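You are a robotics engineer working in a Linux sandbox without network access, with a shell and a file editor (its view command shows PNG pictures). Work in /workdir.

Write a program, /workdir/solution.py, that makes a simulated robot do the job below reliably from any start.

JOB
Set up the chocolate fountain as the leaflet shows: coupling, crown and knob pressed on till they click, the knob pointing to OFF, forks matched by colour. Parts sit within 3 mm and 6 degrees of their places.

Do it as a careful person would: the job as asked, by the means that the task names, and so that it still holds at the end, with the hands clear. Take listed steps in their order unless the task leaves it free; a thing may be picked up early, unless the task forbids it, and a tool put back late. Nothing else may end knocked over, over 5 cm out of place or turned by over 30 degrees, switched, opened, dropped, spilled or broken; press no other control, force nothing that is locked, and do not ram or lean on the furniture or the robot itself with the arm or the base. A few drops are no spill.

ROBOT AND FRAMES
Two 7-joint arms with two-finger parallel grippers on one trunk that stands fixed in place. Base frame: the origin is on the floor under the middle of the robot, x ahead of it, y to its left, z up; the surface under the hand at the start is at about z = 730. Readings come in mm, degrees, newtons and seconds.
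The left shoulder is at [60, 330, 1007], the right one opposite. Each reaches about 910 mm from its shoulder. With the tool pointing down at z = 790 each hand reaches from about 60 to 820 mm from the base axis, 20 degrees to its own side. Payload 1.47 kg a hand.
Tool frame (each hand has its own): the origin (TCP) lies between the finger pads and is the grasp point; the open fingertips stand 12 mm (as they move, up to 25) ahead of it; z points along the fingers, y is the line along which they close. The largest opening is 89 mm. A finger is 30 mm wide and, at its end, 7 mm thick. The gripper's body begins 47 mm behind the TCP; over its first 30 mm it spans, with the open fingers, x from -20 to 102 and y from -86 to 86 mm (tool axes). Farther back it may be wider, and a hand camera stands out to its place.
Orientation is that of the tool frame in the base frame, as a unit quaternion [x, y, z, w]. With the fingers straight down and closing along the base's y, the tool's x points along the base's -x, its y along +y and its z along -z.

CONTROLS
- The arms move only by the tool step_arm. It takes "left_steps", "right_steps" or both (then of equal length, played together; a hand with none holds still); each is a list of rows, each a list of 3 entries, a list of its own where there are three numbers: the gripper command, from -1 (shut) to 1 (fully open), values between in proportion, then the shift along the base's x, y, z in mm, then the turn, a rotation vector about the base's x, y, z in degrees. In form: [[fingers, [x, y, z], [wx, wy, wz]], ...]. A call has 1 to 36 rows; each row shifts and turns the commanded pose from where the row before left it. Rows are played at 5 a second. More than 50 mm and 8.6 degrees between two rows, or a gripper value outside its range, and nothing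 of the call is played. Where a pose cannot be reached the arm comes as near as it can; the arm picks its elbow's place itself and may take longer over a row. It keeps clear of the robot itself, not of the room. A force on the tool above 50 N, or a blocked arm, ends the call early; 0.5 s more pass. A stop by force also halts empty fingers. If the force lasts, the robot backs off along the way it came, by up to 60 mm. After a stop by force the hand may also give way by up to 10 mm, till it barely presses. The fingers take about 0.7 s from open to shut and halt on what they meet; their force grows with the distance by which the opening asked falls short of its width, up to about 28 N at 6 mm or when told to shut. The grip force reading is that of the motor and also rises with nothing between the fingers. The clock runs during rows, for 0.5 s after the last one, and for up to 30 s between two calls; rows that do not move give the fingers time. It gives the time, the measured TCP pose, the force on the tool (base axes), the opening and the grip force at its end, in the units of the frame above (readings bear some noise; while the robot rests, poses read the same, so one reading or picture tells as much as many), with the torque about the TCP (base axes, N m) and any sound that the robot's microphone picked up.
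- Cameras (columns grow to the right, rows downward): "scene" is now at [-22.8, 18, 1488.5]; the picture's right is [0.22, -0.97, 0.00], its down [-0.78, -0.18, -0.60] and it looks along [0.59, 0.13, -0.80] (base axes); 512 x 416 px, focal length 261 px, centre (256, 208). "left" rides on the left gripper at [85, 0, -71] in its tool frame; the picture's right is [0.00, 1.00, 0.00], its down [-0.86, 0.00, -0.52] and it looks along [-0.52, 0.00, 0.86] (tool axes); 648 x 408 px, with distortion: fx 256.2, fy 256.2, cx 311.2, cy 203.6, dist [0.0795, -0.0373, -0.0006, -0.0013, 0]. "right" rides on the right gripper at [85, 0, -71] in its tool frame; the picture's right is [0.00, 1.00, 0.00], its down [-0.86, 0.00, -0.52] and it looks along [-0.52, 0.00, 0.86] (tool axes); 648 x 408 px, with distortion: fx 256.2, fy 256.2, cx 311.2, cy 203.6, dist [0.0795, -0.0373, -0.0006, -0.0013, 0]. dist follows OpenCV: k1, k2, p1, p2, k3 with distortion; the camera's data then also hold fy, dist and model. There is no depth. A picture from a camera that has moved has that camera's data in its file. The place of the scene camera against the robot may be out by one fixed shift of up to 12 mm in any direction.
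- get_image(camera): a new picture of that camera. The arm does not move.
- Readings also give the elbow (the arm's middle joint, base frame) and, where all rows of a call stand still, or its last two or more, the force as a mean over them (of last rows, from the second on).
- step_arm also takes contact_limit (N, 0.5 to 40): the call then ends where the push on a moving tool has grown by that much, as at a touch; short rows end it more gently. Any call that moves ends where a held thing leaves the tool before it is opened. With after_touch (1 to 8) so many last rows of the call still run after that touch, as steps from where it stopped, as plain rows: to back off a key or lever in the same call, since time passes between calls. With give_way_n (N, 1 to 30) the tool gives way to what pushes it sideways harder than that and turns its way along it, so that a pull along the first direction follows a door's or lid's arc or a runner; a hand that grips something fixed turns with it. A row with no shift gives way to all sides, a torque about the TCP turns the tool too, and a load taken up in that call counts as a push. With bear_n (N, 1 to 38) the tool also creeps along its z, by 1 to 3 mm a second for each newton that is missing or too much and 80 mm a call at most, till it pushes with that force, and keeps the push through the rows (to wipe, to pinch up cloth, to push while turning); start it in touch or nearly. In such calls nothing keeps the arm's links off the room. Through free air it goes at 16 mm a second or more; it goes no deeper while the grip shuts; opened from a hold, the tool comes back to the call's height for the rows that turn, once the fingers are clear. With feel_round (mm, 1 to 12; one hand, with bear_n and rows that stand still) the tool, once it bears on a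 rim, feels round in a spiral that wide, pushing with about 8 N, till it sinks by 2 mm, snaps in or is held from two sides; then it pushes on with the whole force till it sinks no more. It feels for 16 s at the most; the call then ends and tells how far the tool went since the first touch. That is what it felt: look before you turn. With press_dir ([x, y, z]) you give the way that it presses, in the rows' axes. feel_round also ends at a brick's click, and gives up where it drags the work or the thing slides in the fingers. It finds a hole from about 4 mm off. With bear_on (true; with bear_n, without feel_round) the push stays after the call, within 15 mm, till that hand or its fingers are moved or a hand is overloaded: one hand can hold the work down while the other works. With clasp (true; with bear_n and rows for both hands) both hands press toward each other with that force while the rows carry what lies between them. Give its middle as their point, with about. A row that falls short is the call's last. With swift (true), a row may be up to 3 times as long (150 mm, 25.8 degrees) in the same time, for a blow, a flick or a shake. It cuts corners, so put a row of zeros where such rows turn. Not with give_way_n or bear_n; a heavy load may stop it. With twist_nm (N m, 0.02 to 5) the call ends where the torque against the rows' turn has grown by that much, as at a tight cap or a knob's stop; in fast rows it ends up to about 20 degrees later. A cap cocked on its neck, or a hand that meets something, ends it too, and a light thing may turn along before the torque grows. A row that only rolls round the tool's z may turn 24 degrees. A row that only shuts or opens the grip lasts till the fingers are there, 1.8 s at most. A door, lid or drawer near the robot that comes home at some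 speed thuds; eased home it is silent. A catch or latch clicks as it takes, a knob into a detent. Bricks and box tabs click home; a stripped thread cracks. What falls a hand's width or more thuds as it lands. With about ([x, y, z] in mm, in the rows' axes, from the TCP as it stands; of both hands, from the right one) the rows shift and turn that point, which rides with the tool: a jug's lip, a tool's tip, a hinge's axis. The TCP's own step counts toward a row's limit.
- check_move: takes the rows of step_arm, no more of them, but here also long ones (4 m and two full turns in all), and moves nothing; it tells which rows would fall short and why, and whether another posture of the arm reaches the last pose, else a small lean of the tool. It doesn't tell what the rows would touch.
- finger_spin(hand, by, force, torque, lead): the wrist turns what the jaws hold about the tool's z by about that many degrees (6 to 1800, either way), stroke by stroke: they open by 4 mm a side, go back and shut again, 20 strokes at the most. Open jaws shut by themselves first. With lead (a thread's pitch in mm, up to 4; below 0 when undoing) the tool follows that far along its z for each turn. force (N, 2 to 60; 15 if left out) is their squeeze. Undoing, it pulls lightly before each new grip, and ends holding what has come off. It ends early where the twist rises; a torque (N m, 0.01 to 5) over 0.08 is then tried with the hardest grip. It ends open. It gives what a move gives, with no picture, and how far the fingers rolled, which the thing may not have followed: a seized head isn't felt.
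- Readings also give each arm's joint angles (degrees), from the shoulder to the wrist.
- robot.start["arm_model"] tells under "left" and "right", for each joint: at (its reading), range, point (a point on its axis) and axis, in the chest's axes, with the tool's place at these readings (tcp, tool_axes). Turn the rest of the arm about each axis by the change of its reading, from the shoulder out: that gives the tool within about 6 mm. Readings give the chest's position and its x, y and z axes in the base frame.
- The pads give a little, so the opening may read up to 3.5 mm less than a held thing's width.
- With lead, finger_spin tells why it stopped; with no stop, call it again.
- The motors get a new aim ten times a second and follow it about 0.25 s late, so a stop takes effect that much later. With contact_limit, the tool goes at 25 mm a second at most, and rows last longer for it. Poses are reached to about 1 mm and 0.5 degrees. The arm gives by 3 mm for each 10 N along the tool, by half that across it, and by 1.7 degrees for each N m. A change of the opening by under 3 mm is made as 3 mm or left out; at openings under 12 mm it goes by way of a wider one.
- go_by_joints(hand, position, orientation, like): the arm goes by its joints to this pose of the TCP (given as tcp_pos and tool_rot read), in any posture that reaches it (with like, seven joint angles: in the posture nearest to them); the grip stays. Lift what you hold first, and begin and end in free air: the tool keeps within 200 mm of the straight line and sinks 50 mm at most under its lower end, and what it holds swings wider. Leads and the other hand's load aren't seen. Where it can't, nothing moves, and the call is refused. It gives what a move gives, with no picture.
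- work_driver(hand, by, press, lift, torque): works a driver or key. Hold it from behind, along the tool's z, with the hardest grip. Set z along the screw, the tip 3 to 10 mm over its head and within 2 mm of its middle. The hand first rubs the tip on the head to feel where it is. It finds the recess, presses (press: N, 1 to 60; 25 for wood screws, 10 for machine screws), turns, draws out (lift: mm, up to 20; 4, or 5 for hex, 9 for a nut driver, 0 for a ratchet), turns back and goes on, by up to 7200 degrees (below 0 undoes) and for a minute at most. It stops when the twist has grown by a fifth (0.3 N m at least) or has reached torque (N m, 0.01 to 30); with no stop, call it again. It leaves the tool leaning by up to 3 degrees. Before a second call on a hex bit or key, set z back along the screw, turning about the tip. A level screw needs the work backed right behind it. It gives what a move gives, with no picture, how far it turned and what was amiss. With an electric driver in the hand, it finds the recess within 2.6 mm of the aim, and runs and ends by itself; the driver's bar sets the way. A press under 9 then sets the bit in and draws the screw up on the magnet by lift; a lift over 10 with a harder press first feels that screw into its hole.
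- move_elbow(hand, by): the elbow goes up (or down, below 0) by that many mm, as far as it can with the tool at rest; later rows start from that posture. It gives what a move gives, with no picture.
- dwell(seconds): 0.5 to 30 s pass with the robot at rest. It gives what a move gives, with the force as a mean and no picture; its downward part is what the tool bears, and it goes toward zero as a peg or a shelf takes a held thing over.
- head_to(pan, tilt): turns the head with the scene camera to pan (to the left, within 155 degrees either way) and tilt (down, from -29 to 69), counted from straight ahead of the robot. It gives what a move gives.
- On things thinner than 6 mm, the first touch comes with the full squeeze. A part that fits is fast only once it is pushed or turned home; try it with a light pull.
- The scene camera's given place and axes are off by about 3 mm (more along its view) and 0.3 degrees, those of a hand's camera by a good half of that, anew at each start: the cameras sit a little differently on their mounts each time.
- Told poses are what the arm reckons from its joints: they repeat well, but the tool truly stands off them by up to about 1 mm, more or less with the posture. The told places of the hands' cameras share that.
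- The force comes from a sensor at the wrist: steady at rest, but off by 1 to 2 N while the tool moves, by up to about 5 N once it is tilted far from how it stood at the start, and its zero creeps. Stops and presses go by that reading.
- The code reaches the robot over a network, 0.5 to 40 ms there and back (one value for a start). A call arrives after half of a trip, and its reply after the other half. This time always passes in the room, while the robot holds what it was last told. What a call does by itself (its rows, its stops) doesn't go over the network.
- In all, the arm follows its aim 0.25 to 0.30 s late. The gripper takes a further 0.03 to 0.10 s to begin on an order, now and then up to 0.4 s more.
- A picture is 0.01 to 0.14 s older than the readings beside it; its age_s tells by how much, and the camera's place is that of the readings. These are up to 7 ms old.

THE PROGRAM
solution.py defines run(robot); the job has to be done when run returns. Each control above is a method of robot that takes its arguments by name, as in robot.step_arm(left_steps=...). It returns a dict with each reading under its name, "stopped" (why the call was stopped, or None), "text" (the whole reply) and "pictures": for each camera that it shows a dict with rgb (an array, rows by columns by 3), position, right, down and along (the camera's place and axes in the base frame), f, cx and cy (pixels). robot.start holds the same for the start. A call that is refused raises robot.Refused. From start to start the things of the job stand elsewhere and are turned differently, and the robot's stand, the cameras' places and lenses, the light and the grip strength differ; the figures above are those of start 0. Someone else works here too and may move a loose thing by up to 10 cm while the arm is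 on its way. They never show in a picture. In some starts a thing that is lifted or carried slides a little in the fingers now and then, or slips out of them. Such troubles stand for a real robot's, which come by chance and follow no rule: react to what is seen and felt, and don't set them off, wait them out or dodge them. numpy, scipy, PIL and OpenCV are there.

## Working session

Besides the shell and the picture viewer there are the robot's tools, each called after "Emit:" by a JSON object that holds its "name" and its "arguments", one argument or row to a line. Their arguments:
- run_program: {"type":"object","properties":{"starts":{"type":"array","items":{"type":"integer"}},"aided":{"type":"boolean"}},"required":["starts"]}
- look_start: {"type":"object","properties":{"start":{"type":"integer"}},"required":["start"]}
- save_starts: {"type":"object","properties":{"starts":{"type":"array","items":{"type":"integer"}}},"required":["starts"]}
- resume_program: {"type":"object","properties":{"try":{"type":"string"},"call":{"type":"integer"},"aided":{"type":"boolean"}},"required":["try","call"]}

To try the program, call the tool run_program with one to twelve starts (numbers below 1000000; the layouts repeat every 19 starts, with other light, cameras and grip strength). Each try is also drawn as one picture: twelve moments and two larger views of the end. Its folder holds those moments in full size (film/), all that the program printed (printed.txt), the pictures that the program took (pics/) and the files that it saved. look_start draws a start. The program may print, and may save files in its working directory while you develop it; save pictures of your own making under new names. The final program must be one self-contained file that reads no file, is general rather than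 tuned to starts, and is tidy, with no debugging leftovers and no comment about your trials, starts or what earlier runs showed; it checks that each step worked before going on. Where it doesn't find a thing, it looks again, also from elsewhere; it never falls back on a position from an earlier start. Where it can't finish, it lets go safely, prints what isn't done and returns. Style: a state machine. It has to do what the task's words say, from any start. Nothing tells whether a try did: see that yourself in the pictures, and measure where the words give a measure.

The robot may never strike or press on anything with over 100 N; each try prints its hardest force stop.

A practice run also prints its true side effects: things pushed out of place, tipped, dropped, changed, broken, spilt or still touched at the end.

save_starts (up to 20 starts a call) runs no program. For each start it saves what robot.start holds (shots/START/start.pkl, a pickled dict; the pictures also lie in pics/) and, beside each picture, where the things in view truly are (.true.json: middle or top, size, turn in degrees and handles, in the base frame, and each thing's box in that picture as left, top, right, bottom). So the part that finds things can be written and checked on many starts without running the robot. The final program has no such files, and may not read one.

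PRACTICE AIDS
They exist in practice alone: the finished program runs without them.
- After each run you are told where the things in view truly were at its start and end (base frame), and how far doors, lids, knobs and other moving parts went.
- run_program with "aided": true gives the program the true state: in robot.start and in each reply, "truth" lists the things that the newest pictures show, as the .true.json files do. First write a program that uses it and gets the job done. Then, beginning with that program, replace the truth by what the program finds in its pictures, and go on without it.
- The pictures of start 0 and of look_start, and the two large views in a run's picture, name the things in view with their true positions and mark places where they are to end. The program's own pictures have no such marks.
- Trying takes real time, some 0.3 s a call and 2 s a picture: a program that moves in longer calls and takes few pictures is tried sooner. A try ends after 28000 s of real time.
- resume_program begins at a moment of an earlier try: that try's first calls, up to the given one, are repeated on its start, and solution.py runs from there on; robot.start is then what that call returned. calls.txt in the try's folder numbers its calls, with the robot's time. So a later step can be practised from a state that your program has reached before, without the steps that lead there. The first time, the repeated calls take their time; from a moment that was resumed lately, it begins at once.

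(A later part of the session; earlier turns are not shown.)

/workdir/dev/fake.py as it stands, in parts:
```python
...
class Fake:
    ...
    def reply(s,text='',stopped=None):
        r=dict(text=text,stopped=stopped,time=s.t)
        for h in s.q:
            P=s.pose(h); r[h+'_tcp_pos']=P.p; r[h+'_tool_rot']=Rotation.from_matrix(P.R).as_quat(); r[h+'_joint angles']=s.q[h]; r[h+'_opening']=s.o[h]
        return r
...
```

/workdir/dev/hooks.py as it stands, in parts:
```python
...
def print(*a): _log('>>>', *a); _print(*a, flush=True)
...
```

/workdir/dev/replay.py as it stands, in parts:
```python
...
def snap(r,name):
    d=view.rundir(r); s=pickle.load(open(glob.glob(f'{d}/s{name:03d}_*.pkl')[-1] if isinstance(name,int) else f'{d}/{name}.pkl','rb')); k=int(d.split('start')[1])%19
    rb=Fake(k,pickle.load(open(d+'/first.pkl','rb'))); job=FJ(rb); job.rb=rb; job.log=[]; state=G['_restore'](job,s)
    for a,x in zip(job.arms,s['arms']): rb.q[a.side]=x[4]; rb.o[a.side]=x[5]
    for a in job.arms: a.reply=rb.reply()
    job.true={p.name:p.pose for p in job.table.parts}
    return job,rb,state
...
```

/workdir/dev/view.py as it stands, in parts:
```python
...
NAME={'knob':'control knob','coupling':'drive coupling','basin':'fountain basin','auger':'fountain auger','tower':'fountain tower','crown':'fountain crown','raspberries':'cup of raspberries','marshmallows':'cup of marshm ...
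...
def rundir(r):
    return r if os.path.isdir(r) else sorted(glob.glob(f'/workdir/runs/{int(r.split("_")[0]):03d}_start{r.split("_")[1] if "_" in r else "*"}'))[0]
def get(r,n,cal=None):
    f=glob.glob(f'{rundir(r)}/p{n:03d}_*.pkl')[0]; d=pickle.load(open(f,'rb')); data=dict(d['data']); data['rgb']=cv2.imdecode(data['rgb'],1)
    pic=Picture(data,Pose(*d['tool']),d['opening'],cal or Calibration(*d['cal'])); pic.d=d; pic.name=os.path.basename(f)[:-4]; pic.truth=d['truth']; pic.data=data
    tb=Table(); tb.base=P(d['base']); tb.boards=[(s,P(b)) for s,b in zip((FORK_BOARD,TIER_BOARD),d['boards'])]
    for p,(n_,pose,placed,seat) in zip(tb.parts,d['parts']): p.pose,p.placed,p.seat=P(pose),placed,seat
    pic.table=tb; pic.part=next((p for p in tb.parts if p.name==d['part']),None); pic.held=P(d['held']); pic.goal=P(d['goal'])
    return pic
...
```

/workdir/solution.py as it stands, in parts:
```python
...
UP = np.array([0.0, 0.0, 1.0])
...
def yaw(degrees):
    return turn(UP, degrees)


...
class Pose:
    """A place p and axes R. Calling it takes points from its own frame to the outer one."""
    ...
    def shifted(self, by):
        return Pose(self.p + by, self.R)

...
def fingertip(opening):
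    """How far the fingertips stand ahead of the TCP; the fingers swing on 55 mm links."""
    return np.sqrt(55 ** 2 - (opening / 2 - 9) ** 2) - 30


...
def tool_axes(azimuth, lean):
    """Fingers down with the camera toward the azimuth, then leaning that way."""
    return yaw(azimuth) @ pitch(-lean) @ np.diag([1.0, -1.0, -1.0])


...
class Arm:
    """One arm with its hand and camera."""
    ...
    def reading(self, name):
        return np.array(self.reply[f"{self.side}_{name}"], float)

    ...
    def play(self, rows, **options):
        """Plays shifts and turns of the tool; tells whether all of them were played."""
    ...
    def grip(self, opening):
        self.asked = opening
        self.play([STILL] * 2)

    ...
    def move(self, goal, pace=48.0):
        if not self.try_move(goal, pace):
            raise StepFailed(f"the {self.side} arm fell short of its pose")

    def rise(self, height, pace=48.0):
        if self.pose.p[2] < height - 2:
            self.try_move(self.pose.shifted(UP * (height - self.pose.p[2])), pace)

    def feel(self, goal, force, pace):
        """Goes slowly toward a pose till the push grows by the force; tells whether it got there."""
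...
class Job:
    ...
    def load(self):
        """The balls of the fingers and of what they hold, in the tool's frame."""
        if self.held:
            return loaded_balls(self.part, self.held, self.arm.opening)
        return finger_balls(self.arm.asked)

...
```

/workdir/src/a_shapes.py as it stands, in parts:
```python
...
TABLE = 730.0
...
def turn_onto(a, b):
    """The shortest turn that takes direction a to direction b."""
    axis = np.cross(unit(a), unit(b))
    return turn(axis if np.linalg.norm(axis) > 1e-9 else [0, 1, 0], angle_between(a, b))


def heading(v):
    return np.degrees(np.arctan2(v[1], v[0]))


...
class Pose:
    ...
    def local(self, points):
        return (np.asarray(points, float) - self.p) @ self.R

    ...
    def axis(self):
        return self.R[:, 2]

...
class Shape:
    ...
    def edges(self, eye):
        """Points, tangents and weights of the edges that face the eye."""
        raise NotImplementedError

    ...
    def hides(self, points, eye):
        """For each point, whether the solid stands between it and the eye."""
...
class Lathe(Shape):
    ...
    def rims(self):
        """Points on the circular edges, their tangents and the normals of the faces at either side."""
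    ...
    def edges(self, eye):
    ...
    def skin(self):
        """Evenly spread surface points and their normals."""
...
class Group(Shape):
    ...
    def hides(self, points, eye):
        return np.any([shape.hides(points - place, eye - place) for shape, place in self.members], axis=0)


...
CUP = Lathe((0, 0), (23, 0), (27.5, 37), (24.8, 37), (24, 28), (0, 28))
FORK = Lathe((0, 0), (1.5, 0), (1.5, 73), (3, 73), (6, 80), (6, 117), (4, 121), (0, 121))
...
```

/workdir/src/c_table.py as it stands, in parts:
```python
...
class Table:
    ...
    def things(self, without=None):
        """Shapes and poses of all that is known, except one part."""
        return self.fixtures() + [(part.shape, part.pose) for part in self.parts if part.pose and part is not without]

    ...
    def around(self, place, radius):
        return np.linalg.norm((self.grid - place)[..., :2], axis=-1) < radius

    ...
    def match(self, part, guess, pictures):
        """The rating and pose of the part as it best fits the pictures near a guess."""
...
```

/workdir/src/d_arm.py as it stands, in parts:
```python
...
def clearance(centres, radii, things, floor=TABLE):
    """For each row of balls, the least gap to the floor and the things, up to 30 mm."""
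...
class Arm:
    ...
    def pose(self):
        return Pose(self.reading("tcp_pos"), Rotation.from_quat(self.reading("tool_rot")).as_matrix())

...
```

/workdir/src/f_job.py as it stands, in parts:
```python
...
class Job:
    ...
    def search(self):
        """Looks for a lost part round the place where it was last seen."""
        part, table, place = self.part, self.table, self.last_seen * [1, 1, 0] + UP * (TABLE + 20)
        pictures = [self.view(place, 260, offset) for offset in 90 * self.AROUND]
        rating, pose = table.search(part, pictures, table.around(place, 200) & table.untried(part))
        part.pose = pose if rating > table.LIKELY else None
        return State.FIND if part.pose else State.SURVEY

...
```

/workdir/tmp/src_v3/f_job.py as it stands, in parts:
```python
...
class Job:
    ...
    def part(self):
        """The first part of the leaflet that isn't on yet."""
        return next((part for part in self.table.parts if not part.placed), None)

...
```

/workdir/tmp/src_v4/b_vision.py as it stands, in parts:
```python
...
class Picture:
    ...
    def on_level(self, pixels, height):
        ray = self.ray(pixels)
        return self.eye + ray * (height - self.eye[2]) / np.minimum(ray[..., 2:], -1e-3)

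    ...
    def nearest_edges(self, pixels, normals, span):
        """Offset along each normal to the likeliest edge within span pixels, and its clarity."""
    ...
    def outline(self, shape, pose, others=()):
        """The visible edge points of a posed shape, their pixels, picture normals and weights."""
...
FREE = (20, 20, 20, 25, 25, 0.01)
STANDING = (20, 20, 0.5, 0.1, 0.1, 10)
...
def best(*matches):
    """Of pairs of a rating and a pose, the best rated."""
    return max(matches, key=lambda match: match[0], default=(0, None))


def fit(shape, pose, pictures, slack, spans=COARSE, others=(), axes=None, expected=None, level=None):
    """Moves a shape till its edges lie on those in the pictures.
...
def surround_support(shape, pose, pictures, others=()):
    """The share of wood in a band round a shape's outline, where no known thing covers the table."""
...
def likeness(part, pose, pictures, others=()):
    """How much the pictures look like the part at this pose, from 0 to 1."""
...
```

```bash
cd /workdir && grep -n -A8 "INJECTED DROP of marsh" runs/017_start200/log.txt | cut -c1-260; grep -h "heard" runs/0*/log.txt | grep -o "heard: [a-z ,]*" | sort | uniq -c; grep -h -A3 "INJECTED DROP of \(marsh\|rasp\)" runs/0*/log.txt | cut -c1-200; cat runs/017_start200/printed.txt | tail -20; ls runs/017_start200 | grep -v pkl
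```

```text
244:   INJECTED DROP of marshmallows at [415.2 160.1 852.5]
245-   #406 710s step r  p[413.5 130.2 895.6] F[1.  0.7 0.2] o62.6 j[-15, 31, 67, 124, -70, 21, 34] ['heard: crash, thud']
246->>> marshmallows: injected drop
247-SEARCH marshmallows [#408 p102 713s real 1478s]
248-   search marshmallows 0.46 [591.5  43.5 910.1] t90.5 err[ 9196.5 -8897.5 60889.1] tt15 3s
249-   [591.5  43.5 910.1] t90.5 err[ 9196.5 -8897.5 60889.1] tt15
250-FIND marshmallows [#421 p106 736s real 1512s]
251-   search marshmallows 0.21 [579.8  28.4 927.8] t145.0 err[ 9184.8 -8912.6 60906.8] tt15 1s
252-   search marshmallows 0.34 [567.3 -47.6 820.9] t60.5 err[ 9172.3 -8988.6 60799.9] tt15 3s
      2 heard: crash, thud
     94 heard: snap
     20 heard: thud
      1 heard: thud, thud
   INJECTED DROP of raspberries at [379.4 458.3 989.4]
   #369 636s step l  p[ 361.   451.8 1045.9] F[-0.9 -0.8 -1.3] o62.9 j[-151, 76, 141, 153, -45, 67, 13] ['heard: crash, thud']
>>> raspberries: injected drop
SEARCH raspberries [#371 p91 639s real 1500s]
--
   INJECTED DROP of marshmallows at [343.3 258.9 768.3]
>>> marshmallows: injected drop
SEARCH marshmallows [#467 p112 935s real 1972s]
   search marshmallows 0.57 [377.4 265.1 756.7] t79.9 err[-2.6 -0.9 -0.3] tt80 3s
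--
   INJECTED DROP of marshmallows at [437.1   7.6 778.1]
>>> marshmallows: injected drop
SEARCH marshmallows [#329 p81 598s real 1307s]
   search marshmallows 0.78 [447.3   2.4 768.4] t0.0 err[ 0.3  0.4 -2.6] tt0 3s
--
   INJECTED DROP of raspberries at [401.8 477.4 753.8]
>>> raspberries: injected drop
   #354 630s step l  p[401.9 476.4 844.8] F[-0.5 -0.8 -0.1] o0.0 j[55, -82, -83, 142, -66, 74, -45] ['stopped in row 3 (left hand): the held thing left the tool; the commanded pose is now the measured
SEARCH raspberries [#355 p87 631s real 1351s]
--
   INJECTED DROP of marshmallows at [415.2 160.1 852.5]
   #406 710s step r  p[413.5 130.2 895.6] F[1.  0.7 0.2] o62.6 j[-15, 31, 67, 124, -70, 21, 34] ['heard: crash, thud']
>>> marshmallows: injected drop
SEARCH marshmallows [#408 p102 713s real 1478s]
basin: injected drop
small tier: injected drop
raspberries: injected drop
marshmallows: injected drop
marshmallows: the grip is not as wide as the part
marshmallows: the grip is not as wide as the part
marshmallows: it isn't where it was
marshmallows: it has moved
marshmallows: it has moved
marshmallows: it isn't where it was
marshmallows: it isn't where it was
marshmallows: it isn't where it was
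marshmallows: it isn't where it was
marshmallows: it isn't where it was
marshmallows: it isn't where it was
marshmallows: the grip is not as wide as the part
marshmallows: the grip is not as wide as the part
Not done: marshmallows, green fork, blue fork, yellow fork, red fork
END robot 2127s real 3644s calls 1241 pics 420
calls.txt
film
film.png
log.txt
moves.txt
pics
printed.txt
solution.py
```

```bash
cd /workdir/dev && OMP_NUM_THREADS=1 python3 view.py 017_200 p 2 102 103 104 105
```

```text
(no output)
```

View /workdir/tmp/a.png

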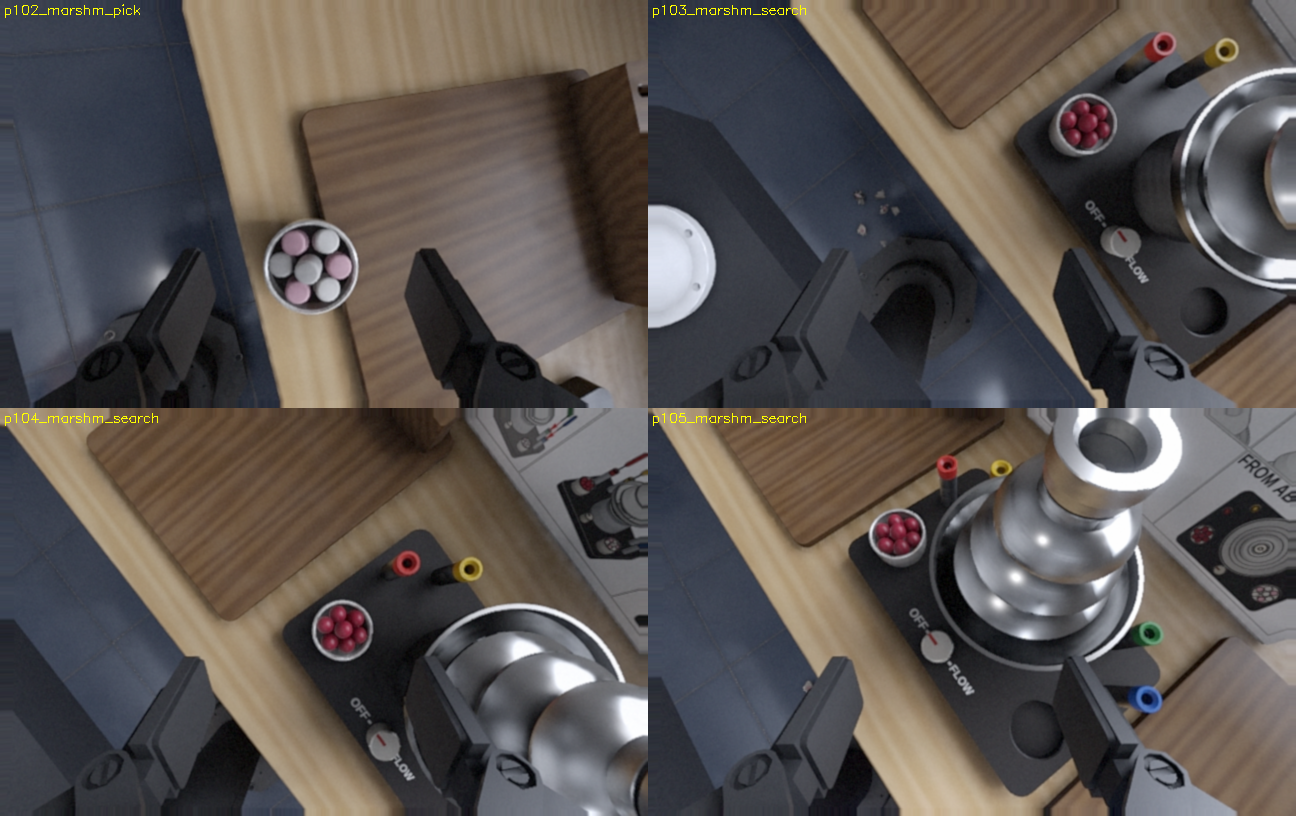

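```bash
cd /workdir/dev && OMP_NUM_THREADS=1 python3 view.py 017_202 f 2 156 157 221 222; cat tfind.py | head -60; cat core.py
```

```text
# replays FIND's close looks of saved runs
from view import *
from itertools import groupby
for r in sys.argv[1:]:
    fs=sorted(glob.glob(rundir(r)+'/p*_*.pkl')); out=r
    for key,g in groupby(fs,key=lambda f:os.path.basename(f)[5:]):
        if not key.endswith('find.pkl'): continue
        ns=[int(os.path.basename(f)[1:4]) for f in g]; last=get(r,ns[-1])
        ps=[p for p in (get(r,n) for n in ns[-4:]) if np.allclose(p.part.pose.p,last.part.pose.p)]
        part,tb=last.part,last.table; t0=time.time(); rating,pose=tb.recognise(part,ps); c=pose(part.shape.middle); t=true_for(last,part,c)
        e=c-t['centre']-(0,0,-3*(part.shape is CUP)) if t else np.ones(3)*99; dt=abs(pose.tilt-t['tilt']) if t else 0
        out+=f" {part.name[:3]}{rating*100:.0f}"+(f"[e{e} t{dt:.0f} p{ns[-1]}]" if np.abs(e).max()>2 or dt>5 else '')+(f"({time.time()-t0:.0f}s)" if time.time()-t0>6 else '')
        if part.name=='knob': out+=f"{'M' if along_mark(part.shape,pose,ps) else 'noM'}"
    print(out,flush=True)
# loads the source modules into one namespace, plus dev helpers
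import os,pickle,sys,glob,json,time
_d=os.path.dirname(os.path.abspath(__file__))
for _f in sorted(glob.glob(_d+'/../src/*.py')): exec(compile(open(_f).read(),_f,'exec'))
sys.path.insert(0,_d+'/../tmp'); from mont import mont
np.set_printoptions(suppress=True,precision=2,linewidth=170)
def load(f,cal=None):
    p=pickle.load(open(f,'rb')); h=p['cam']; r=p['read']
    pic=Picture(p,Pose(r[h+'_tcp_pos'],Rotation.from_quat(r[h+'_tool_rot']).as_matrix()),r[h+'_opening'],cal or Calibration())
    pic.truth=p.get('truth'); pic.name=f; pic.hand=h; pic.read=r
    return pic
def survey_dir(s): return f'{_d}/../runs/00{6 if s<12 else 7}_start{s}'
def overlay(pic,items,box=None,sc=3,others=(),label=None,gamma=.7):
    uvs=[pic.outline(s,p,others)[1] for s,p in items]; uv=np.vstack(uvs) if uvs else np.zeros((0,2))
    if box is None:
        c=pic.project(items[0][1](items[0][0].middle)); r=items[0][0].reach*256/np.linalg.norm(pic.eye-items[0][1].p)*1.25+6
        box=(c[0]-r,c[1]-r,c[0]+r,c[1]+r); sc=sc*100/r/2
    x0,y0,x1,y1=box
    M=np.array([[sc,0,-x0*sc],[0,sc,-y0*sc]],float)
    im=cv2.warpAffine(pic.rgb[:,:,::-1],M,(int(round((x1-x0)*sc)),int(round((y1-y0)*sc))),flags=cv2.INTER_CUBIC)
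    im=np.ascontiguousarray((255*(np.clip(im,0,255)/255.)**gamma).astype(np.uint8))
    for k,uv in enumerate(uvs):
      for u in uv: cv2.circle(im,(int((u[0]-x0)*sc*8),int((u[1]-y0)*sc*8)),7,[(255,0,255),(0,255,0),(255,255,0)][k%3],-1,cv2.LINE_AA,3)
    if label: cv2.putText(im,label,(3,14),0,.45,(0,255,255),1)
    return im
```

View /workdir/tmp/a.png

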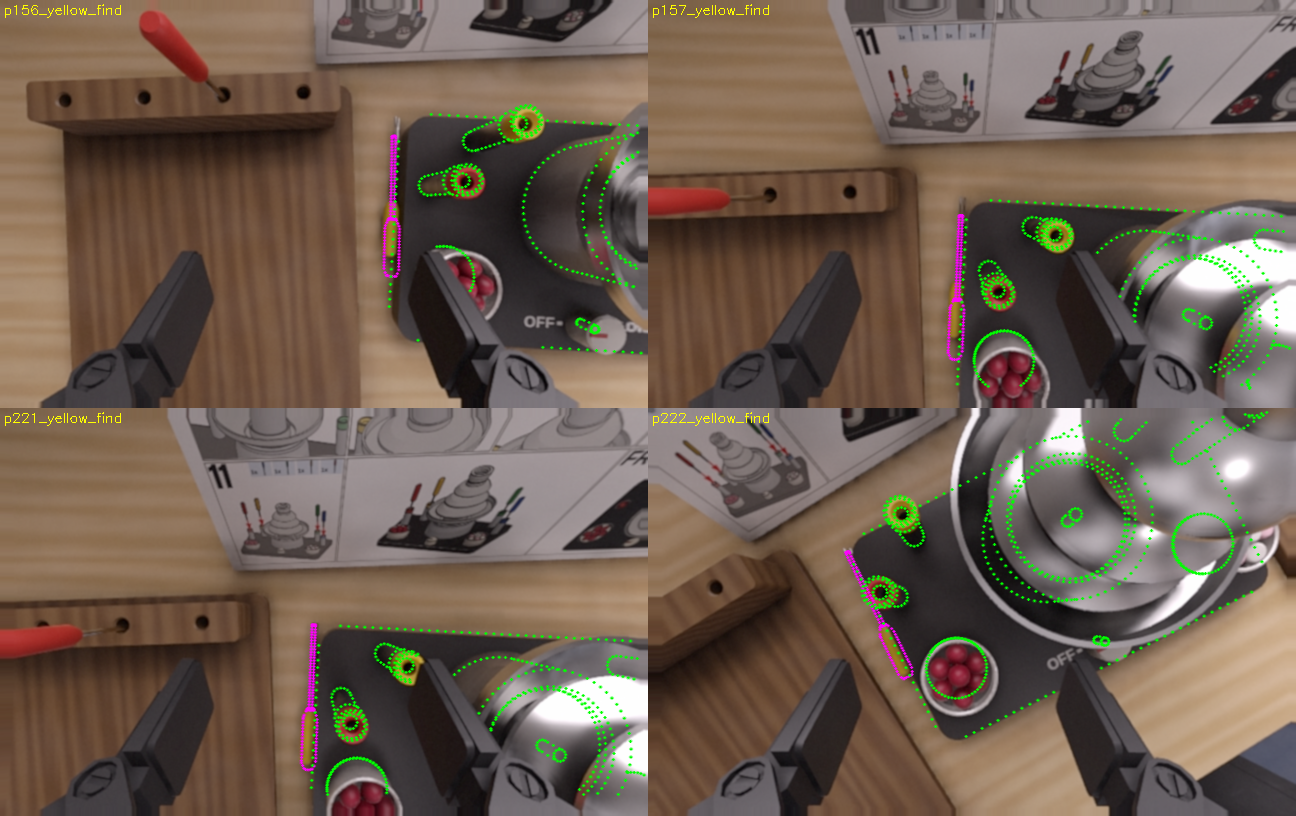

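```bash
cd /workdir/dev && cat > t1.py <<'E'
from replay import *
job,rb,state=snap('017_202',671)
t=job.table; print(state,t.base.p,heading(t.base.R[:,0]),job.arm.side,job.arm.pose.p,job.part.pose(FORK.middle),job.part.pose.axis)
print(t.base.local([[617,312,735]]), t.base.local(job.part.pose([[0,0,0],[0,0,100]])))
E
OMP_NUM_THREADS=1 python3 t1.py; sed -n 665,675p ../runs/017_start202/calls.txt | cut -c1-160; cat tfake.py | head -80
```

```text
State.FIND [592.31 158.22 730.09] -5.079158913820052 left [526.9  313.91 922.62] [606.58 312.1  737.06] [-0.99  0.08  0.08]
[[ 10.97 155.37   4.71]] [[ 60.87 155.16   1.8 ]
 [-38.79 154.15   9.99]]
665 1030.2 s step_arm
666 1032.1 s step_arm
667 1033.0 s step_arm
668 1033.0 s get_image
669 1035.0 s step_arm
670 1035.0 s get_image
671 1046.5 s step_arm
672 1048.2 s step_arm
673 1048.2 s get_image
674 1049.6 s step_arm
675 1049.6 s get_image
# runs the whole job on the kinematic stand-in, with the vision replaced by the layout
import core
from fake import *
def layout(k,rng=None):
    T=json.load(open(f'/workdir/shots/{k}/pics/000_scene.true.json'))['things']; by=lambda n:[t for t in T if t['name']==n]
    tb=Table(); b=by('fountain base')[0]; R=yaw(b['yaw']+90); tb.base=Pose(np.r_[b['centre'][:2],TABLE]+R@[22.5,0,0],R)
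    au=np.array(by('fountain auger')[0]['centre']); F=sorted(by('fondue fork'),key=lambda t:t['centre'][1]); dy=np.mean([f['centre'][1] for f in F]) if len(F)==4 else au[1]+710
    tb.boards=[(FORK_BOARD,Pose([au[0],dy,TABLE])),(TIER_BOARD,Pose([au[0],au[1]+95,TABLE]))]
    tb.top[:]=(tb.grid[...,0]>au[0]-190)&(tb.grid[...,1]>au[1]-260)&(tb.grid[...,1]<dy+300)&(tb.grid[...,0]<au[0]+400)
    for p in tb.parts:
        if p.shape is FORK:
            j=['green','red','blue','yellow'].index(p.colour); p.pose=Pose([au[0]+130,dy-84+56*j,740],pitch(2)); p.seat=(*dict(red=TUBES[0],yellow=TUBES[1],green=TUBES[2],blue=TUBES[3])[p.colour],20); continue
        t=by(NAME.get(p.name,p.name)); 
        if not t: t=[dict(centre=[au[0]-150,au[1]-100,740],tilt=0,yaw=0)]; print('(no',p.name,')')
        t=t[0]; c=np.array(t['centre'],float); az=rng.uniform(0,360) if rng else t['yaw']
        if t['tilt']>60: R=yaw(az)@pitch(min(p.shape.lying_tilts,key=lambda a:abs(a-t['tilt'])))
        elif t['tilt']>3:
            n=min(tb.boards,key=lambda b:np.linalg.norm(b[1].p-c)); d=(c-n[1].p)[:2]/n[0].members[0][0].half[:2]; d=np.sign(d)*(np.abs(d)==np.abs(d).max()); R=yaw(heading(d))@pitch(t['tilt'])@yaw(az)
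        else: R=yaw(az)
        p.pose=p.shape.resting(c,R,TABLE if 3<t['tilt']<=60 else tb.floor(c[None])[0])
    return tb
def shuffle(tb,rng):
    for p in tb.parts:
        if p.shape is FORK or p.name in('auger',) or 3<p.pose.tilt<60: continue
        for _ in range(20):
            c=p.pose(p.shape.middle)+yaw(rng.uniform(0,360))[0]*rng.uniform(30,100); rs=p.shape.reach if p.pose.tilt>60 else p.shape.radius
            fl=tb.floor(c+corners([-rs,rs],[-rs,rs],[0])); i,j=((c[:2]-tb.AREA[0])/GRID).astype(int)
            if np.ptp(fl) or fl[0]>745 or not tb.top[i-8,j]: continue
            P=p.shape.resting(c,yaw(rng.uniform(0,360))@p.pose.R,fl[0]); pts=P(p.shape.rims[0])+UP*2
            if min(s.distance(q.local(pts)).min() for s,q in tb.obstacles(p) if s not in(TIER_BOARD,FORK_BOARD))>12 and c[0]<tb.boards[0][1].p[0]+110-rs or c[1]<tb.boards[1][1].p[1]-150 and p.name=='tower': p.pose=P; break
class FJ(Job):
    def survey(s):
        s.use(None)
        for arm in s.arms: arm.grip(OPEN); arm.rise(1070); arm.swing_home([arm.home],[])
        for p in s.table.parts: p.pose=p.pose or s.true[p.name]
        return State.FIND
    def search(s): s.part.pose=s.true[s.part.name]; return State.FIND
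    def take(s):
        s.rb.width=0; g=Arm.grip
        def grip(a,o): s.rb.width=s.plan.grasp.width-1 if o==0 else 0; g(a,o)
        Arm.grip=grip; s.log+=[f'{s.part.name[:3]}:{s.plan.arm.side[0]}{s.plan.cost:.0f}'+('' if s.goal else '*')+('ASIDE' if s.aside else 'PARK' if s.part.host else '')]*int(s.plan.cost>7 or s.aside or bool(s.part.host))
        try: return super().take()
        finally: Arm.grip=g
    def let_go(s):
        s.rb.width=0; super().let_go(); s.true[s.part.name]=s.part.pose
class Pic:
    def __init__(s,tool): s.tool=tool
G=core.__dict__
def stub():
    Arm.look=lambda a:Pic(a.pose)
    G['fit']=lambda shape,pose,*a,**k:pose; G['likeness']=lambda *a:.7; G['in_fingers']=lambda sh,pose,pic:pose; G['along_mark']=lambda sh,pose,pics:pose
    Table.recognise=lambda t,part,pics:(.7,part.pose); Table.refit_base=lambda *a:None; Table.on_seat=lambda t,part,goal,pic:(.7,goal)
def play(k,seed=0,change=None):
    rb=Fake(k); job=FJ(rb); job.rb=rb; job.table=layout(k,np.random.default_rng(seed) if seed else None); job.log=[]
    job.begin(job.table.parts[0])
    if change: change(job)
    elif seed: shuffle(job.table,np.random.default_rng(seed+100*k))
    job.true={p.name:p.pose for p in job.table.parts}; G['print']=lambda *a:job.log.append('<'+' '.join(a)+'>')
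    low=[99,'']
    def watch(h,P,q):
        th=job.table.obstacles(job.part); j=rb.ch[h].forward(q[None])[0][0]; fa=(j[3]+np.linspace(0,1,5)[:,None]*(j[5]-j[3]))[None]
        r=min(clearance(*placed_balls([P],BODY),th)[0],clearance(fa,np.full((1,5),60.),th)[0])
        if r<low[0]: low[:]=r,job.part and job.part.name
    rb.watch=watch; t0=time.time(); job.run(); del G['print']
    print(k,seed,f'{rb.t:.0f}s sw{rb.swings} short{rb.short} gap{low[0]:.0f}@{low[1]} real{time.time()-t0:.0f}',' '.join(job.log).replace('<The fountain is set up.>','OK'),flush=True)
if __name__=='__main__':
    stub()
    for a in sys.argv[1:]: play(*map(int,a.split(':')))
```

```bash
cd /workdir && cat src/*.py > solution.py && cat >> solution.py <<'E'

import pickle
def run(robot):
    first = pickle.load(open('/workdir/runs/017_start202/first.pkl', 'rb')); robot.start.setdefault('arm_model', first['arm_model'])
    keep = robot.start
    class R:
        start = first; Refused = robot.Refused
        def __getattr__(s, n): return getattr(robot, n)
    arm = Arm(R(), 'left'); arm.reply = robot.dwell(seconds=.5)
    base = Pose([592.3, 158.2, 730], yaw(-5.08))
    def tell(w):
        t = robot.get_image(camera='left')['truth']
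        print(w, base.local(arm.pose.p).round(1), arm.reading('wrist_force'), arm.reply['stopped'], [(base.local(x['centre']).round(1), x['tilt']) for x in t if x['name'] == 'fondue fork' and x['tilt'] > 45])
    arm.grip(0)
    Rt = tool_axes(-5.08, 0)
    tool = Pose(base([-25, 159.5, 12]) + UP * fingertip(0), Rt)
    arm.move(tool.shifted(UP * 120)); arm.move(tool.shifted(UP * 25)); tell('above')
    arm.feel(tool.shifted(-UP * 5), 3, 1.6); tell('touch')
    for k in range(3):
        arm.play([(base.R @ [-3, 0, 0], np.zeros(3))] * 10, bear_n=4); tell('drag')
    arm.rise(850); tell('up')
E
```

```text
(no output)
```

Emit:
{"name": "resume_program", "arguments": {
  "try": "017_start202",
  "call": 670,
  "aided": true
}}

```text
start 202: the program ran to its end; ended at 1054 s after 15 calls; force stops 0; side effects: none; picture: runs/018_start202/film.png
truly, at the start (base frame, mm): fountain base middle [569.0, 159.0, 766.0], turned -95.0 degrees; fountain basin middle [576.0, 415.0, 759.0], turned -92.0 degrees; fountain auger middle [550.0, -240.0, 796.0], turned -90.0 degrees; fountain tower middle [825.0, -256.0, 753.0], turned 152.0 degrees; large tier middle [635.0, -90.0, 753.0], turned -90.0 degrees; middle tier middle [502.0, -80.0, 753.0], turned -90.0 degrees; small tier middle [450.0, -306.0, 749.0], turned -143.0 degrees; cup of raspberries middle [618.0, 628.0, 751.0], turned -2.0 degrees; cup of marshmallows middle [445.0, 383.0, 761.0], turned -104.0 degrees; fondue fork middle [679.0, 442.0, 801.0], turned -90.0 degrees; fondue fork middle [679.0, 554.0, 801.0], turned -90.0 degrees; fondue fork middle [679.0, 386.0, 801.0], turned -90.0 degrees; fondue fork middle [679.0, 498.0, 801.0], turned -90.0 degrees; drive coupling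 middle [396.0, 12.0, 740.0], turned 179.0 degrees; fountain crown middle [538.0, -165.0, 749.0], turned -90.0 degrees; control knob middle [382.0, -83.0, 744.0], turned -49.0 degrees
truly, at the end (base frame, mm): fountain base middle [569.0, 159.0, 766.0], turned -95.0 degrees; fountain basin middle [591.0, 157.0, 809.0], turned -97.0 degrees; large tier middle [590.0, 158.0, 840.0], turned -97.0 degrees; middle tier middle [591.0, 157.0, 868.0], turned -95.0 degrees; small tier middle [591.0, 157.0, 896.0], turned -161.0 degrees; cup of raspberries middle [538.0, 275.0, 760.0], turned -22.0 degrees; cup of marshmallows middle [520.0, 49.0, 760.0], turned -169.0 degrees; fondue fork middle [617.0, 312.0, 735.0], turned 82.0 degrees; fondue fork middle [632.0, 56.0, 810.0], turned -68.0 degrees; fondue fork middle [594.0, 27.0, 811.0], turned -95.0 degrees; fountain crown middle [591.0, 157.0, 921.0], turned -95.0 degrees; control knob middle [498.0, 165.0, 759.0], turned -95.0 degrees; basin board middle [550.0, 470.0, 755.0], turned -90.0 degrees; fountain leaflet middle [822.0, 165.0, 863.0], turned -90.0 degrees; jar of coconut middle [455.0, -750.0, 763.0], turned -96.0 degrees; box of cocoa middle [570.0, -745.0, 761.0], turned -96.0 degrees
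above [-25.  159.9  61.2] [-0.1 -0.1 -0.2] None [(array([ 11. , 155.4,   5. ]), 88)]
touch [-24.6 159.3  36.6] [ 0.  -0.2  0. ] stopped in row 18 (left hand): the force on the tool changed by as much as was asked; the commanded pose now lies on the row's line, as far along as the tool got [(array([ 11. , 155.4,   6. ]), 89)]
drag [-54.3 159.6  36.5] [ 2.9 -0.5  4.5] None [(array([ 11. , 155.4,   6. ]), 90)]
drag [-84.8 160.5  36.4] [ 1.7 -0.4  1.5] None [(array([ 11. , 155.4,   5. ]), 88)]
drag [-116.4  161.1   34.6] [ 0.   0.1 -0.1] None [(array([ 11. , 155.4,   5. ]), 88)]
up [-115.4  160.7  120.7] [ 0.  -0.2 -0.4] None [(array([ 11. , 155.4,   5. ]), 88)]
```

```bash
cd /workdir && nproc && free -g | head -2 && df -h . | tail -1 && for d in runs/01[0-7]*; do echo -n "$(basename $d):$(ls $d/p*_find.pkl 2>/dev/null | wc -l)/$(ls $d/p*_search.pkl 2>/dev/null | wc -l)/$(grep -c INJECTED.DROP $d/log.txt 2>/dev/null) "; done; echo; python3 - <<'E'
import pickle,glob
d=pickle.load(open(glob.glob('/workdir/runs/017_start203/p086*')[0],'rb')); print([t for t in d['truth'] if 'crown' in t['name']]); print([t['name'] for t in d['truth']])
E
```

```text
2
               total        used        free      shared  buff/cache   available
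Mem:               3           0           3           0           0           3
/dev/vda        252G  5.3G   76G   7% /
010_start0:0/0/ 011_start0:0/0/ 012_start12:8/0/0 012_start14:2/0/0 012_start3:2/0/0 012_start4:0/0/0 012_start5:22/0/0 012_start6:10/0/0 012_start7:10/2/0 012_start8:32/0/0 013_start12:40/2/0 013_start13:30/0/0 013_start14:6/2/0 013_start3:30/0/0 013_start4:32/0/0 013_start5:30/0/0 013_start6:36/4/0 013_start7:34/0/0 014_start10:0/0/0 014_start15:0/0/0 014_start16:0/0/0 014_start2:0/0/0 015_start10:56/12/3 015_start11:32/12/3 015_start12:70/16/4 015_start14:40/0/0 015_start16:61/16/3 015_start17:50/12/2 015_start9:45/12/4 016_start20:38/4/0 016_start21:36/4/0 016_start22:32/0/0 016_start23:40/4/0 016_start24:36/0/0 016_start25:34/0/0 016_start26:36/0/0 017_start198:66/24/4 017_start199:34/0/0 017_start200:312/44/4 017_start202:124/36/4 017_start203:40/16/4 017_start204:48/20/4 017_start208:46/28/4 
[{'name': 'fountain crown', 'centre': [530.0, -127.0, 749.0], 'size': [45.0, 45.0, 18.0], 'yaw': -3.0, 'tilt': 180, 'foot_top_z': [740.0, 758.0]}]
['fountain base', 'fountain basin', 'fountain auger', 'fountain tower', 'large tier', 'middle tier', 'small tier', 'cup of raspberries', 'cup of marshmallows', 'fondue fork', 'fondue fork', 'fondue fork', 'drive coupling', 'fountain crown', 'control knob', 'tier board']
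```

```bash
cd /workdir/dev && cat > eps.py <<'E'
# episodes (FIND / SEARCH picture groups) of aided runs
from view import *
from itertools import groupby
def episodes(r):
    fs=sorted(glob.glob(rundir(r)+'/p*_*.pkl')); out=[]
    for key,g in groupby(fs,key=lambda f:os.path.basename(f)[5:]):
        kind=key.split('_')[-1][:-4]
        if kind not in('find','search'): continue
        g=list(g); ns=[int(os.path.basename(f)[1:4]) for f in g]
        if kind=='search': out+=[(r,kind,ns[k:k+4]) for k in range(0,len(ns)-3,4)]; continue
        ks=[]
        for f in g:
            d=pickle.load(open(f,'rb')); pose=next(p[1] for p in d['parts'] if p[0]==d['part']); ks.append(tuple(pose[0].round(2)))
        for _,h in groupby(zip(ks,ns),key=lambda x:x[0]):
            h=[n for _,n in h]
            if len(h)>1: out.append((r,kind,h[-4:]))
    return out
def setup(e):
    r,kind,ns=e; ps=[get(r,n) for n in ns]; last=ps[-1]; part,tb=last.part,last.table
    s=sorted(glob.glob(rundir(r)+'/s*_find.pkl'))
    if s: tb.top=np.unpackbits(pickle.load(open(s[0],'rb'))['top'])[:tb.top.size].reshape(tb.top.shape)>0
    place=part.pose(part.shape.middle) if kind=='find' else np.mean([p.on_level(p.centre,TABLE+20) for p in ps],0)
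    T=[t for p in ps for t in p.truth or [] if t['name']==NAME.get(part.name,'fondue fork' if 'fork' in part.name else part.name)]
    if part.shape is FORK: T=[t for t in T if all(np.linalg.norm(o.pose(FORK.middle)-t['centre'])>12 for o in tb.parts if o is not part and o.pose and o.shape is FORK)]
    return ps,part,tb,place,T
def error(part,pose,T):
    if pose is None or not T: return 999,0
    c=pose(part.shape.middle)+pose.axis*3*(part.shape is CUP); t=min(T,key=lambda t:np.linalg.norm(c-t['centre']))
    return np.linalg.norm(c-t['centre']),abs(pose.tilt-t['tilt'])
RUNS=['015_10','015_11','015_12','015_16','015_17','015_9','017_198','017_200','017_202','017_203','017_204','017_208','013_12','013_14','013_6']
if __name__=='__main__':
    E=[]
    for r in RUNS:
        es=episodes(r); four=[e for e in es if len(e[2])==4]; two=[e for e in es if len(e[2])<4]
        if r=='017_200': four=four[:14]+four[14::8]
        if r=='017_202': four=four[:14]+four[14::3]
        E+=four+two[len(E)%3::3]
    pickle.dump(E,open('eps.pkl','wb')); print(len(E),sum(e[1]=='search' for e in E))
E
OMP_NUM_THREADS=1 timeout 550 python3 eps.py
cat > tcand.py <<'E'
# gathers candidates with features
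from eps import *
import core; G=core.__dict__
def through(shape,pose,pictures,others):
    found,total=0.0,0.0
    for picture in pictures:
        for k,(other,at) in enumerate(others):
            points,tangents,weights=other.edges(at.local(picture.eye))
            if not shape.hides(pose.local(at(points)),pose.local(picture.eye)).any(): continue
            points,pixels,normals,weights=picture.outline(other,at,others[:k]+others[k+1:])
            h=shape.hides(pose.local(points),pose.local(picture.eye))
            if h.any():
                o,c=picture.nearest_edges(pixels[h],normals[h],1.5); found+=weights[h]@(c*np.exp(-(o/1.2)**2)); total+=weights[h].sum()
    return found,total
C=[]
def settle2(part,guess,pictures,others,levels):
    shape, middle = part.shape, guess(part.shape.middle)
    fits = [(1.0, fit(shape, guess, pictures, FREE, others=others))]
    flat = turn_onto(guess.axis, UP * np.sign(guess.axis[2])) @ guess.R
    for level in levels:
        resting, standing = shape.resting(middle, guess.R, level), shape.resting(middle, flat, level)
        if abs(resting(shape.middle) - middle)[2] < 8: fits.append((1.06, fit(shape, resting, pictures, FREE, others=others, level=level)))
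        if abs(standing(shape.middle) - middle)[2] < 12 and abs(guess.axis[2]) > 0.9: fits.append((1.12, fit(shape, standing, pictures, STANDING, others=others)))
    rated=[(bonus / 1.06 * likeness(part, pose, pictures, others), pose) for bonus, pose in fits]
    for (r,pose),(b,_) in zip(rated,fits):
        if r<.12: continue
        pts=pose(np.vstack([shape.skin[0],shape.rims[0]])); gap=clearance(pts[None],np.zeros((1,len(pts))),cur['tb'].things(part))[0]
        t0=time.time(); th=through(shape,pose,pictures,others)
        C.append(dict(e=cur['k'],name=part.name,r=r*(0.5+0.5*surround_support(shape,pose,pictures,others)),b=b,gap=gap,th=th,dt=time.time()-t0,err=error(part,pose,cur['T']),pose=(pose.p,pose.R),mid=pose(shape.middle),tilt=pose.tilt))
    return best(*rated)
G['settle']=settle2; cur={}
E=pickle.load(open('eps.pkl','rb')); half=int(sys.argv[1])
for k,e in list(enumerate(E))[half::2]:
    ps,part,tb,place,T=setup(e); cur.update(k=k,tb=tb,T=T)
    if e[1]=='find': tb.match(part,part.pose,ps); tb.search(part,ps,tb.around(place,25)); tb.search(part,ps,tb.around(place,130))
    else: tb.search(part,ps,tb.around(place,200))
    pickle.dump(C,open(f'cand{half}.pkl','wb'))
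print('done',len(C))
E
(OMP_NUM_THREADS=1 python3 tcand.py 0 > c0.txt 2>&1 &) ; OMP_NUM_THREADS=1 timeout 3000 python3 tcand.py 1; cat c0.txt
```

```text
212 55
done 2003
```

```bash
cd /workdir/dev && sleep 45; cat c0.txt; cat > t1.py <<'E'
import pickle,numpy as np
np.set_printoptions(suppress=True,precision=2,linewidth=170)
C=pickle.load(open('cand0.pkl','rb'))+pickle.load(open('cand1.pkl','rb')); E=pickle.load(open('eps.pkl','rb'))
true=lambda c:c['err'][0]<3.5 and c['err'][1]<9
near=lambda c:c['err'][0]<20 and c['err'][1]<25
T=[c for c in C if true(c) and c['r']>.25]; F=[c for c in C if not near(c) and c['r']>.22]
q=[0,1,5,25,50,75,95,99,100]
print(len(T),len(F),'dt',np.mean([c['dt'] for c in C]))
print('gap true',np.percentile([c['gap'] for c in T if 'fork' not in c['name']],q)); print('gap true fork',np.percentile([c['gap'] for c in T if 'fork' in c['name'] and c['tilt']>10],q)); print('gap false',np.percentile([c['gap'] for c in F],q))
for n0 in (6,20):
  th=lambda c:c['th'][0]/(c['th'][1]+n0)
  print('thr true',np.percentile([th(c) for c in T],q)); print('thr false',np.percentile([th(c) for c in F],q))
# best false and best true per episode
for k,e in enumerate(E):
    cs=[c for c in C if c['e']==k]
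    if not cs: continue
    t=max((c for c in cs if near(c)),key=lambda c:c['r'],default=None); f=max((c for c in cs if not near(c)),key=lambda c:c['r'],default=None)
    s=lambda c:f"{c['r']:.2f} g{c['gap']:.0f} th{c['th'][0]/(c['th'][1]+6):.2f}/{c['th'][1]:.0f} e{c['err'][0]:.0f},{c['err'][1]:.0f}" if c else '-'
    if (f and f['r']>.25 and (not t or f['r']>.75*t['r'])) or t and (not true(t) or t['r']<.33 or t['gap']<-2.5 and 'fork' not in t['name'] or t['gap']>2.5 or t['th'][0]/(t['th'][1]+6)>.28): print(k,e[0],e[1][0],e[2][0],cs[0]['name'][:8],'T',s(t),'| F',s(f))
E
python3 t1.py
```

```text
done 1868
972 972 dt 0.023723913575598388
gap true [-14.2  -12.73  -1.86  -0.6   -0.09   0.29   1.39   1.91   2.1 ]
gap true fork [-3.45 -2.96 -2.1  -0.58 -0.09  0.12  0.64  0.99  1.01]
gap false [-34.25 -14.89  -8.08  -2.94  -0.81   0.05   4.62  12.32  30.  ]
thr true [0.   0.   0.   0.   0.   0.06 0.21 0.36 0.42]
thr false [0.   0.   0.   0.   0.08 0.28 0.57 0.71 0.79]
thr true [0.   0.   0.   0.   0.   0.03 0.15 0.23 0.27]
thr false [0.   0.   0.   0.   0.04 0.19 0.5  0.64 0.72]
0 015_10 s 16 knob T 0.76 g0 th0.00/0 e1,0 | F 0.58 g-0 th0.00/0 e1,180
13 015_10 f 13 knob T 0.68 g1 th0.00/0 e1,2 | F 0.54 g0 th0.00/0 e1,180
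14 015_10 f 50 auger T 0.53 g0 th0.00/0 e1,0 | F 0.49 g-6 th0.00/0 e16,179
19 015_11 f 30 coupling T 0.49 g0 th0.00/0 e1,1 | F 0.39 g-2 th0.27/6 e122,18
20 015_11 s 53 tower T 0.52 g-14 th0.19/38 e1,1 | F 0.27 g-2 th0.42/278 e367,51
21 015_11 f 57 tower T 0.51 g-14 th0.12/61 e1,2 | F 0.28 g-15 th0.32/158 e78,16
23 015_11 f 44 auger T 0.60 g1 th0.06/4 e0,1 | F 0.48 g-5 th0.06/4 e7,180
26 015_12 f 13 knob T 0.67 g-0 th0.00/0 e2,0 | F 0.51 g-1 th0.00/0 e3,131
34 015_12 s 124 green fo T 0.43 g-2 th0.31/11 e15,7 | F 0.29 g-2 th0.43/59 e37,25
35 015_12 f 128 green fo T 0.44 g-2 th0.34/14 e14,3 | F 0.34 g-4 th0.00/0 e78,5
36 015_12 f 132 green fo T 0.43 g-2 th0.34/15 e14,2 | F 0.31 g-5 th0.00/0 e77,9
37 015_12 f 136 green fo T 0.44 g-2 th0.34/13 e12,2 | F 0.35 g-5 th0.00/0 e78,7
38 015_12 f 140 green fo T 0.42 g-2 th0.32/13 e12,2 | F 0.35 g-5 th0.00/0 e78,7
39 015_12 f 144 green fo T 0.43 g-2 th0.40/15 e13,2 | F 0.35 g-2 th0.40/19 e25,2
40 015_12 f 148 green fo T 0.42 g-2 th0.35/13 e12,2 | F 0.35 g-8 th0.11/2 e75,13
41 015_12 f 152 green fo T 0.43 g-2 th0.39/14 e14,2 | F 0.32 g-2 th0.26/6 e78,3
42 015_12 f 51 auger T 0.55 g-1 th0.00/0 e2,0 | F 0.49 g-5 th0.00/0 e8,180
46 015_16 s 24 coupling T 0.50 g0 th0.00/0 e1,0 | F 0.43 g1 th0.36/6 e212,108
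55 015_16 f 13 knob T 0.67 g1 th0.00/0 e1,0 | F 0.53 g0 th0.00/0 e1,180
59 015_16 f 128 marshmal T 0.61 g-10 th0.30/100 e2,1 | F 0.38 g-3 th0.32/120 e12,166
64 015_17 s 109 yellow f T 0.40 g0 th0.12/8 e10,2 | F 0.19 g0 th0.07/7 e65,8
66 015_17 s 118 yellow f T 0.40 g-9 th0.16/3 e7,7 | F 0.16 g-2 th0.46/40 e89,12
67 015_17 f 122 yellow f T 0.51 g-1 th0.09/1 e4,3 | F 0.14 g0 th0.10/1 e55,76
75 015_9 s 37 auger T 0.38 g0 th0.00/0 e1,1 | F 0.29 g-17 th0.00/0 e22,15
78 015_9 s 82 crown T 0.50 g0 th0.00/0 e2,2 | F 0.46 g-0 th0.00/0 e3,31
81 015_9 f 34 auger T 0.56 g0 th0.00/0 e1,0 | F 0.52 g-5 th0.00/0 e11,179
87 017_198 s 82 marshmal T 0.78 g-1 th0.28/116 e1,0 | F 0.48 g-1 th0.74/106 e198,48
92 017_198 s 126 blue for T - | F 0.31 g-13 th0.21/9 e26,28
93 017_198 f 130 blue for T 0.38 g-5 th0.22/18 e11,1 | F 0.28 g-11 th0.20/18 e25,26
94 017_198 f 134 blue for T 0.43 g-2 th0.17/17 e7,0 | F 0.27 g-7 th0.34/11 e61,25
108 017_200 s 88 raspberr T 0.85 g-1 th0.32/27 e1,0 | F 0.43 g-0 th0.34/26 e2,170
110 017_200 s 103 marshmal T - | F 0.46 g-2 th0.00/0 e62220,76
111 017_200 f 107 marshmal T - | F 0.34 g-1 th0.57/195 e62143,46
112 017_200 f 111 marshmal T - | F 0.27 g-1 th0.28/62 e62193,62
114 017_200 f 119 marshmal T - | F 0.32 g-1 th0.71/96 e62086,68
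115 017_200 f 123 marshmal T - | F 0.31 g-2 th0.38/82 e62095,72
116 017_200 f 127 marshmal T - | F 0.30 g-2 th0.51/104 e62096,72
117 017_200 f 132 marshmal T - | F 0.31 g-1 th0.54/104 e62095,72
118 017_200 f 137 marshmal T - | F 0.27 g-1 th0.70/144 e62092,73
119 017_200 s 141 marshmal T - | F 0.49 g2 th0.78/163 e62158,33
120 017_200 s 175 marshmal T - | F 0.31 g-2 th0.49/179 e62116,68
121 017_200 f 207 marshmal T - | F 0.50 g-4 th0.52/241 e62228,40
123 017_200 f 271 marshmal T - | F 0.32 g-1 th0.50/131 e62114,67
125 017_200 f 335 marshmal T - | F 0.52 g-4 th0.58/282 e62239,44
126 017_200 f 367 marshmal T - | F 0.30 g-4 th0.33/296 e62241,158
127 017_200 f 400 marshmal T - | F 0.31 g-2 th0.60/83 e62127,57
128 017_200 f 13 knob T 0.69 g0 th0.00/0 e1,3 | F 0.54 g-0 th0.00/0 e1,180
129 017_200 f 42 auger T 0.65 g0 th0.00/0 e0,0 | F 0.58 g-5 th0.00/0 e12,180
132 017_202 f 13 knob T 0.68 g0 th0.00/0 e1,1 | F 0.51 g-0 th0.00/0 e1,131
133 017_202 s 21 knob T 0.80 g0 th0.13/17 e1,0 | F 0.62 g-1 th0.13/17 e1,180
137 017_202 s 49 coupling T 0.55 g0 th0.14/56 e1,2 | F 0.43 g-3 th0.16/56 e14,76
143 017_202 s 152 yellow f T 0.26 g-2 th0.16/15 e16,3 | F 0.24 g-8 th0.23/15 e60,3
144 017_202 f 156 yellow f T 0.29 g-2 th0.27/22 e13,3 | F 0.20 g-2 th0.24/30 e64,2
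145 017_202 s 160 yellow f T 0.32 g-2 th0.17/20 e11,3 | F 0.21 g-5 th0.24/26 e61,3
146 017_202 f 164 yellow f T 0.26 g-2 th0.00/0 e13,3 | F 0.16 g-9 th0.35/13 e54,37
147 017_202 f 176 yellow f T 0.27 g-2 th0.12/14 e14,3 | F 0.20 g-13 th0.13/9 e29,39
148 017_202 f 188 yellow f T 0.25 g-1 th0.17/15 e15,4 | F 0.18 g-5 th0.17/11 e64,1
150 017_202 f 212 yellow f T 0.39 g-2 th0.40/21 e3,3 | F 0.20 g-6 th0.28/24 e20,3
151 017_202 f 224 yellow f T 0.46 g-2 th0.39/21 e3,3 | F 0.19 g-11 th0.27/14 e30,35
152 017_202 f 236 yellow f T 0.46 g-1 th0.30/20 e2,2 | F 0.20 g-14 th0.26/12 e30,40
153 017_202 f 25 knob T 0.71 g-0 th0.06/10 e0,0 | F 0.55 g-1 th0.06/10 e1,180
161 017_203 s 82 crown T 0.49 g-0 th0.23/13 e0,0 | F 0.52 g-5 th0.24/14 e5,165
164 017_203 f 54 large ti T 0.70 g-13 th0.11/25 e1,0 | F 0.34 g-2 th0.38/92 e138,97
168 017_203 f 130 red fork T 0.47 g4 th0.00/0 e3,1 | F 0.14 g1 th0.00/0 e58,81
178 017_204 f 38 basin T 0.55 g-1 th0.30/12 e3,2 | F 0.27 g-1 th0.48/29 e18,26
191 017_208 f 13 knob T 0.77 g0 th0.00/0 e1,0 | F 0.60 g-1 th0.00/0 e1,180
192 017_208 f 44 basin T 0.72 g-0 th0.36/18 e2,0 | F 0.20 g-0 th0.35/13 e27,34
198 013_12 f 13 knob T 0.66 g-0 th0.00/0 e2,3 | F 0.50 g-1 th0.00/0 e2,132
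199 013_12 f 19 knob T 0.66 g-0 th0.00/0 e2,3 | F 0.51 g-1 th0.00/0 e3,133
200 013_12 f 37 auger T 0.54 g-0 th0.00/0 e2,0 | F 0.52 g-5 th0.00/0 e11,179
206 013_6 f 25 basin T 0.72 g-6 th0.22/71 e1,0 | F 0.31 g-5 th0.18/208 e16,34
```

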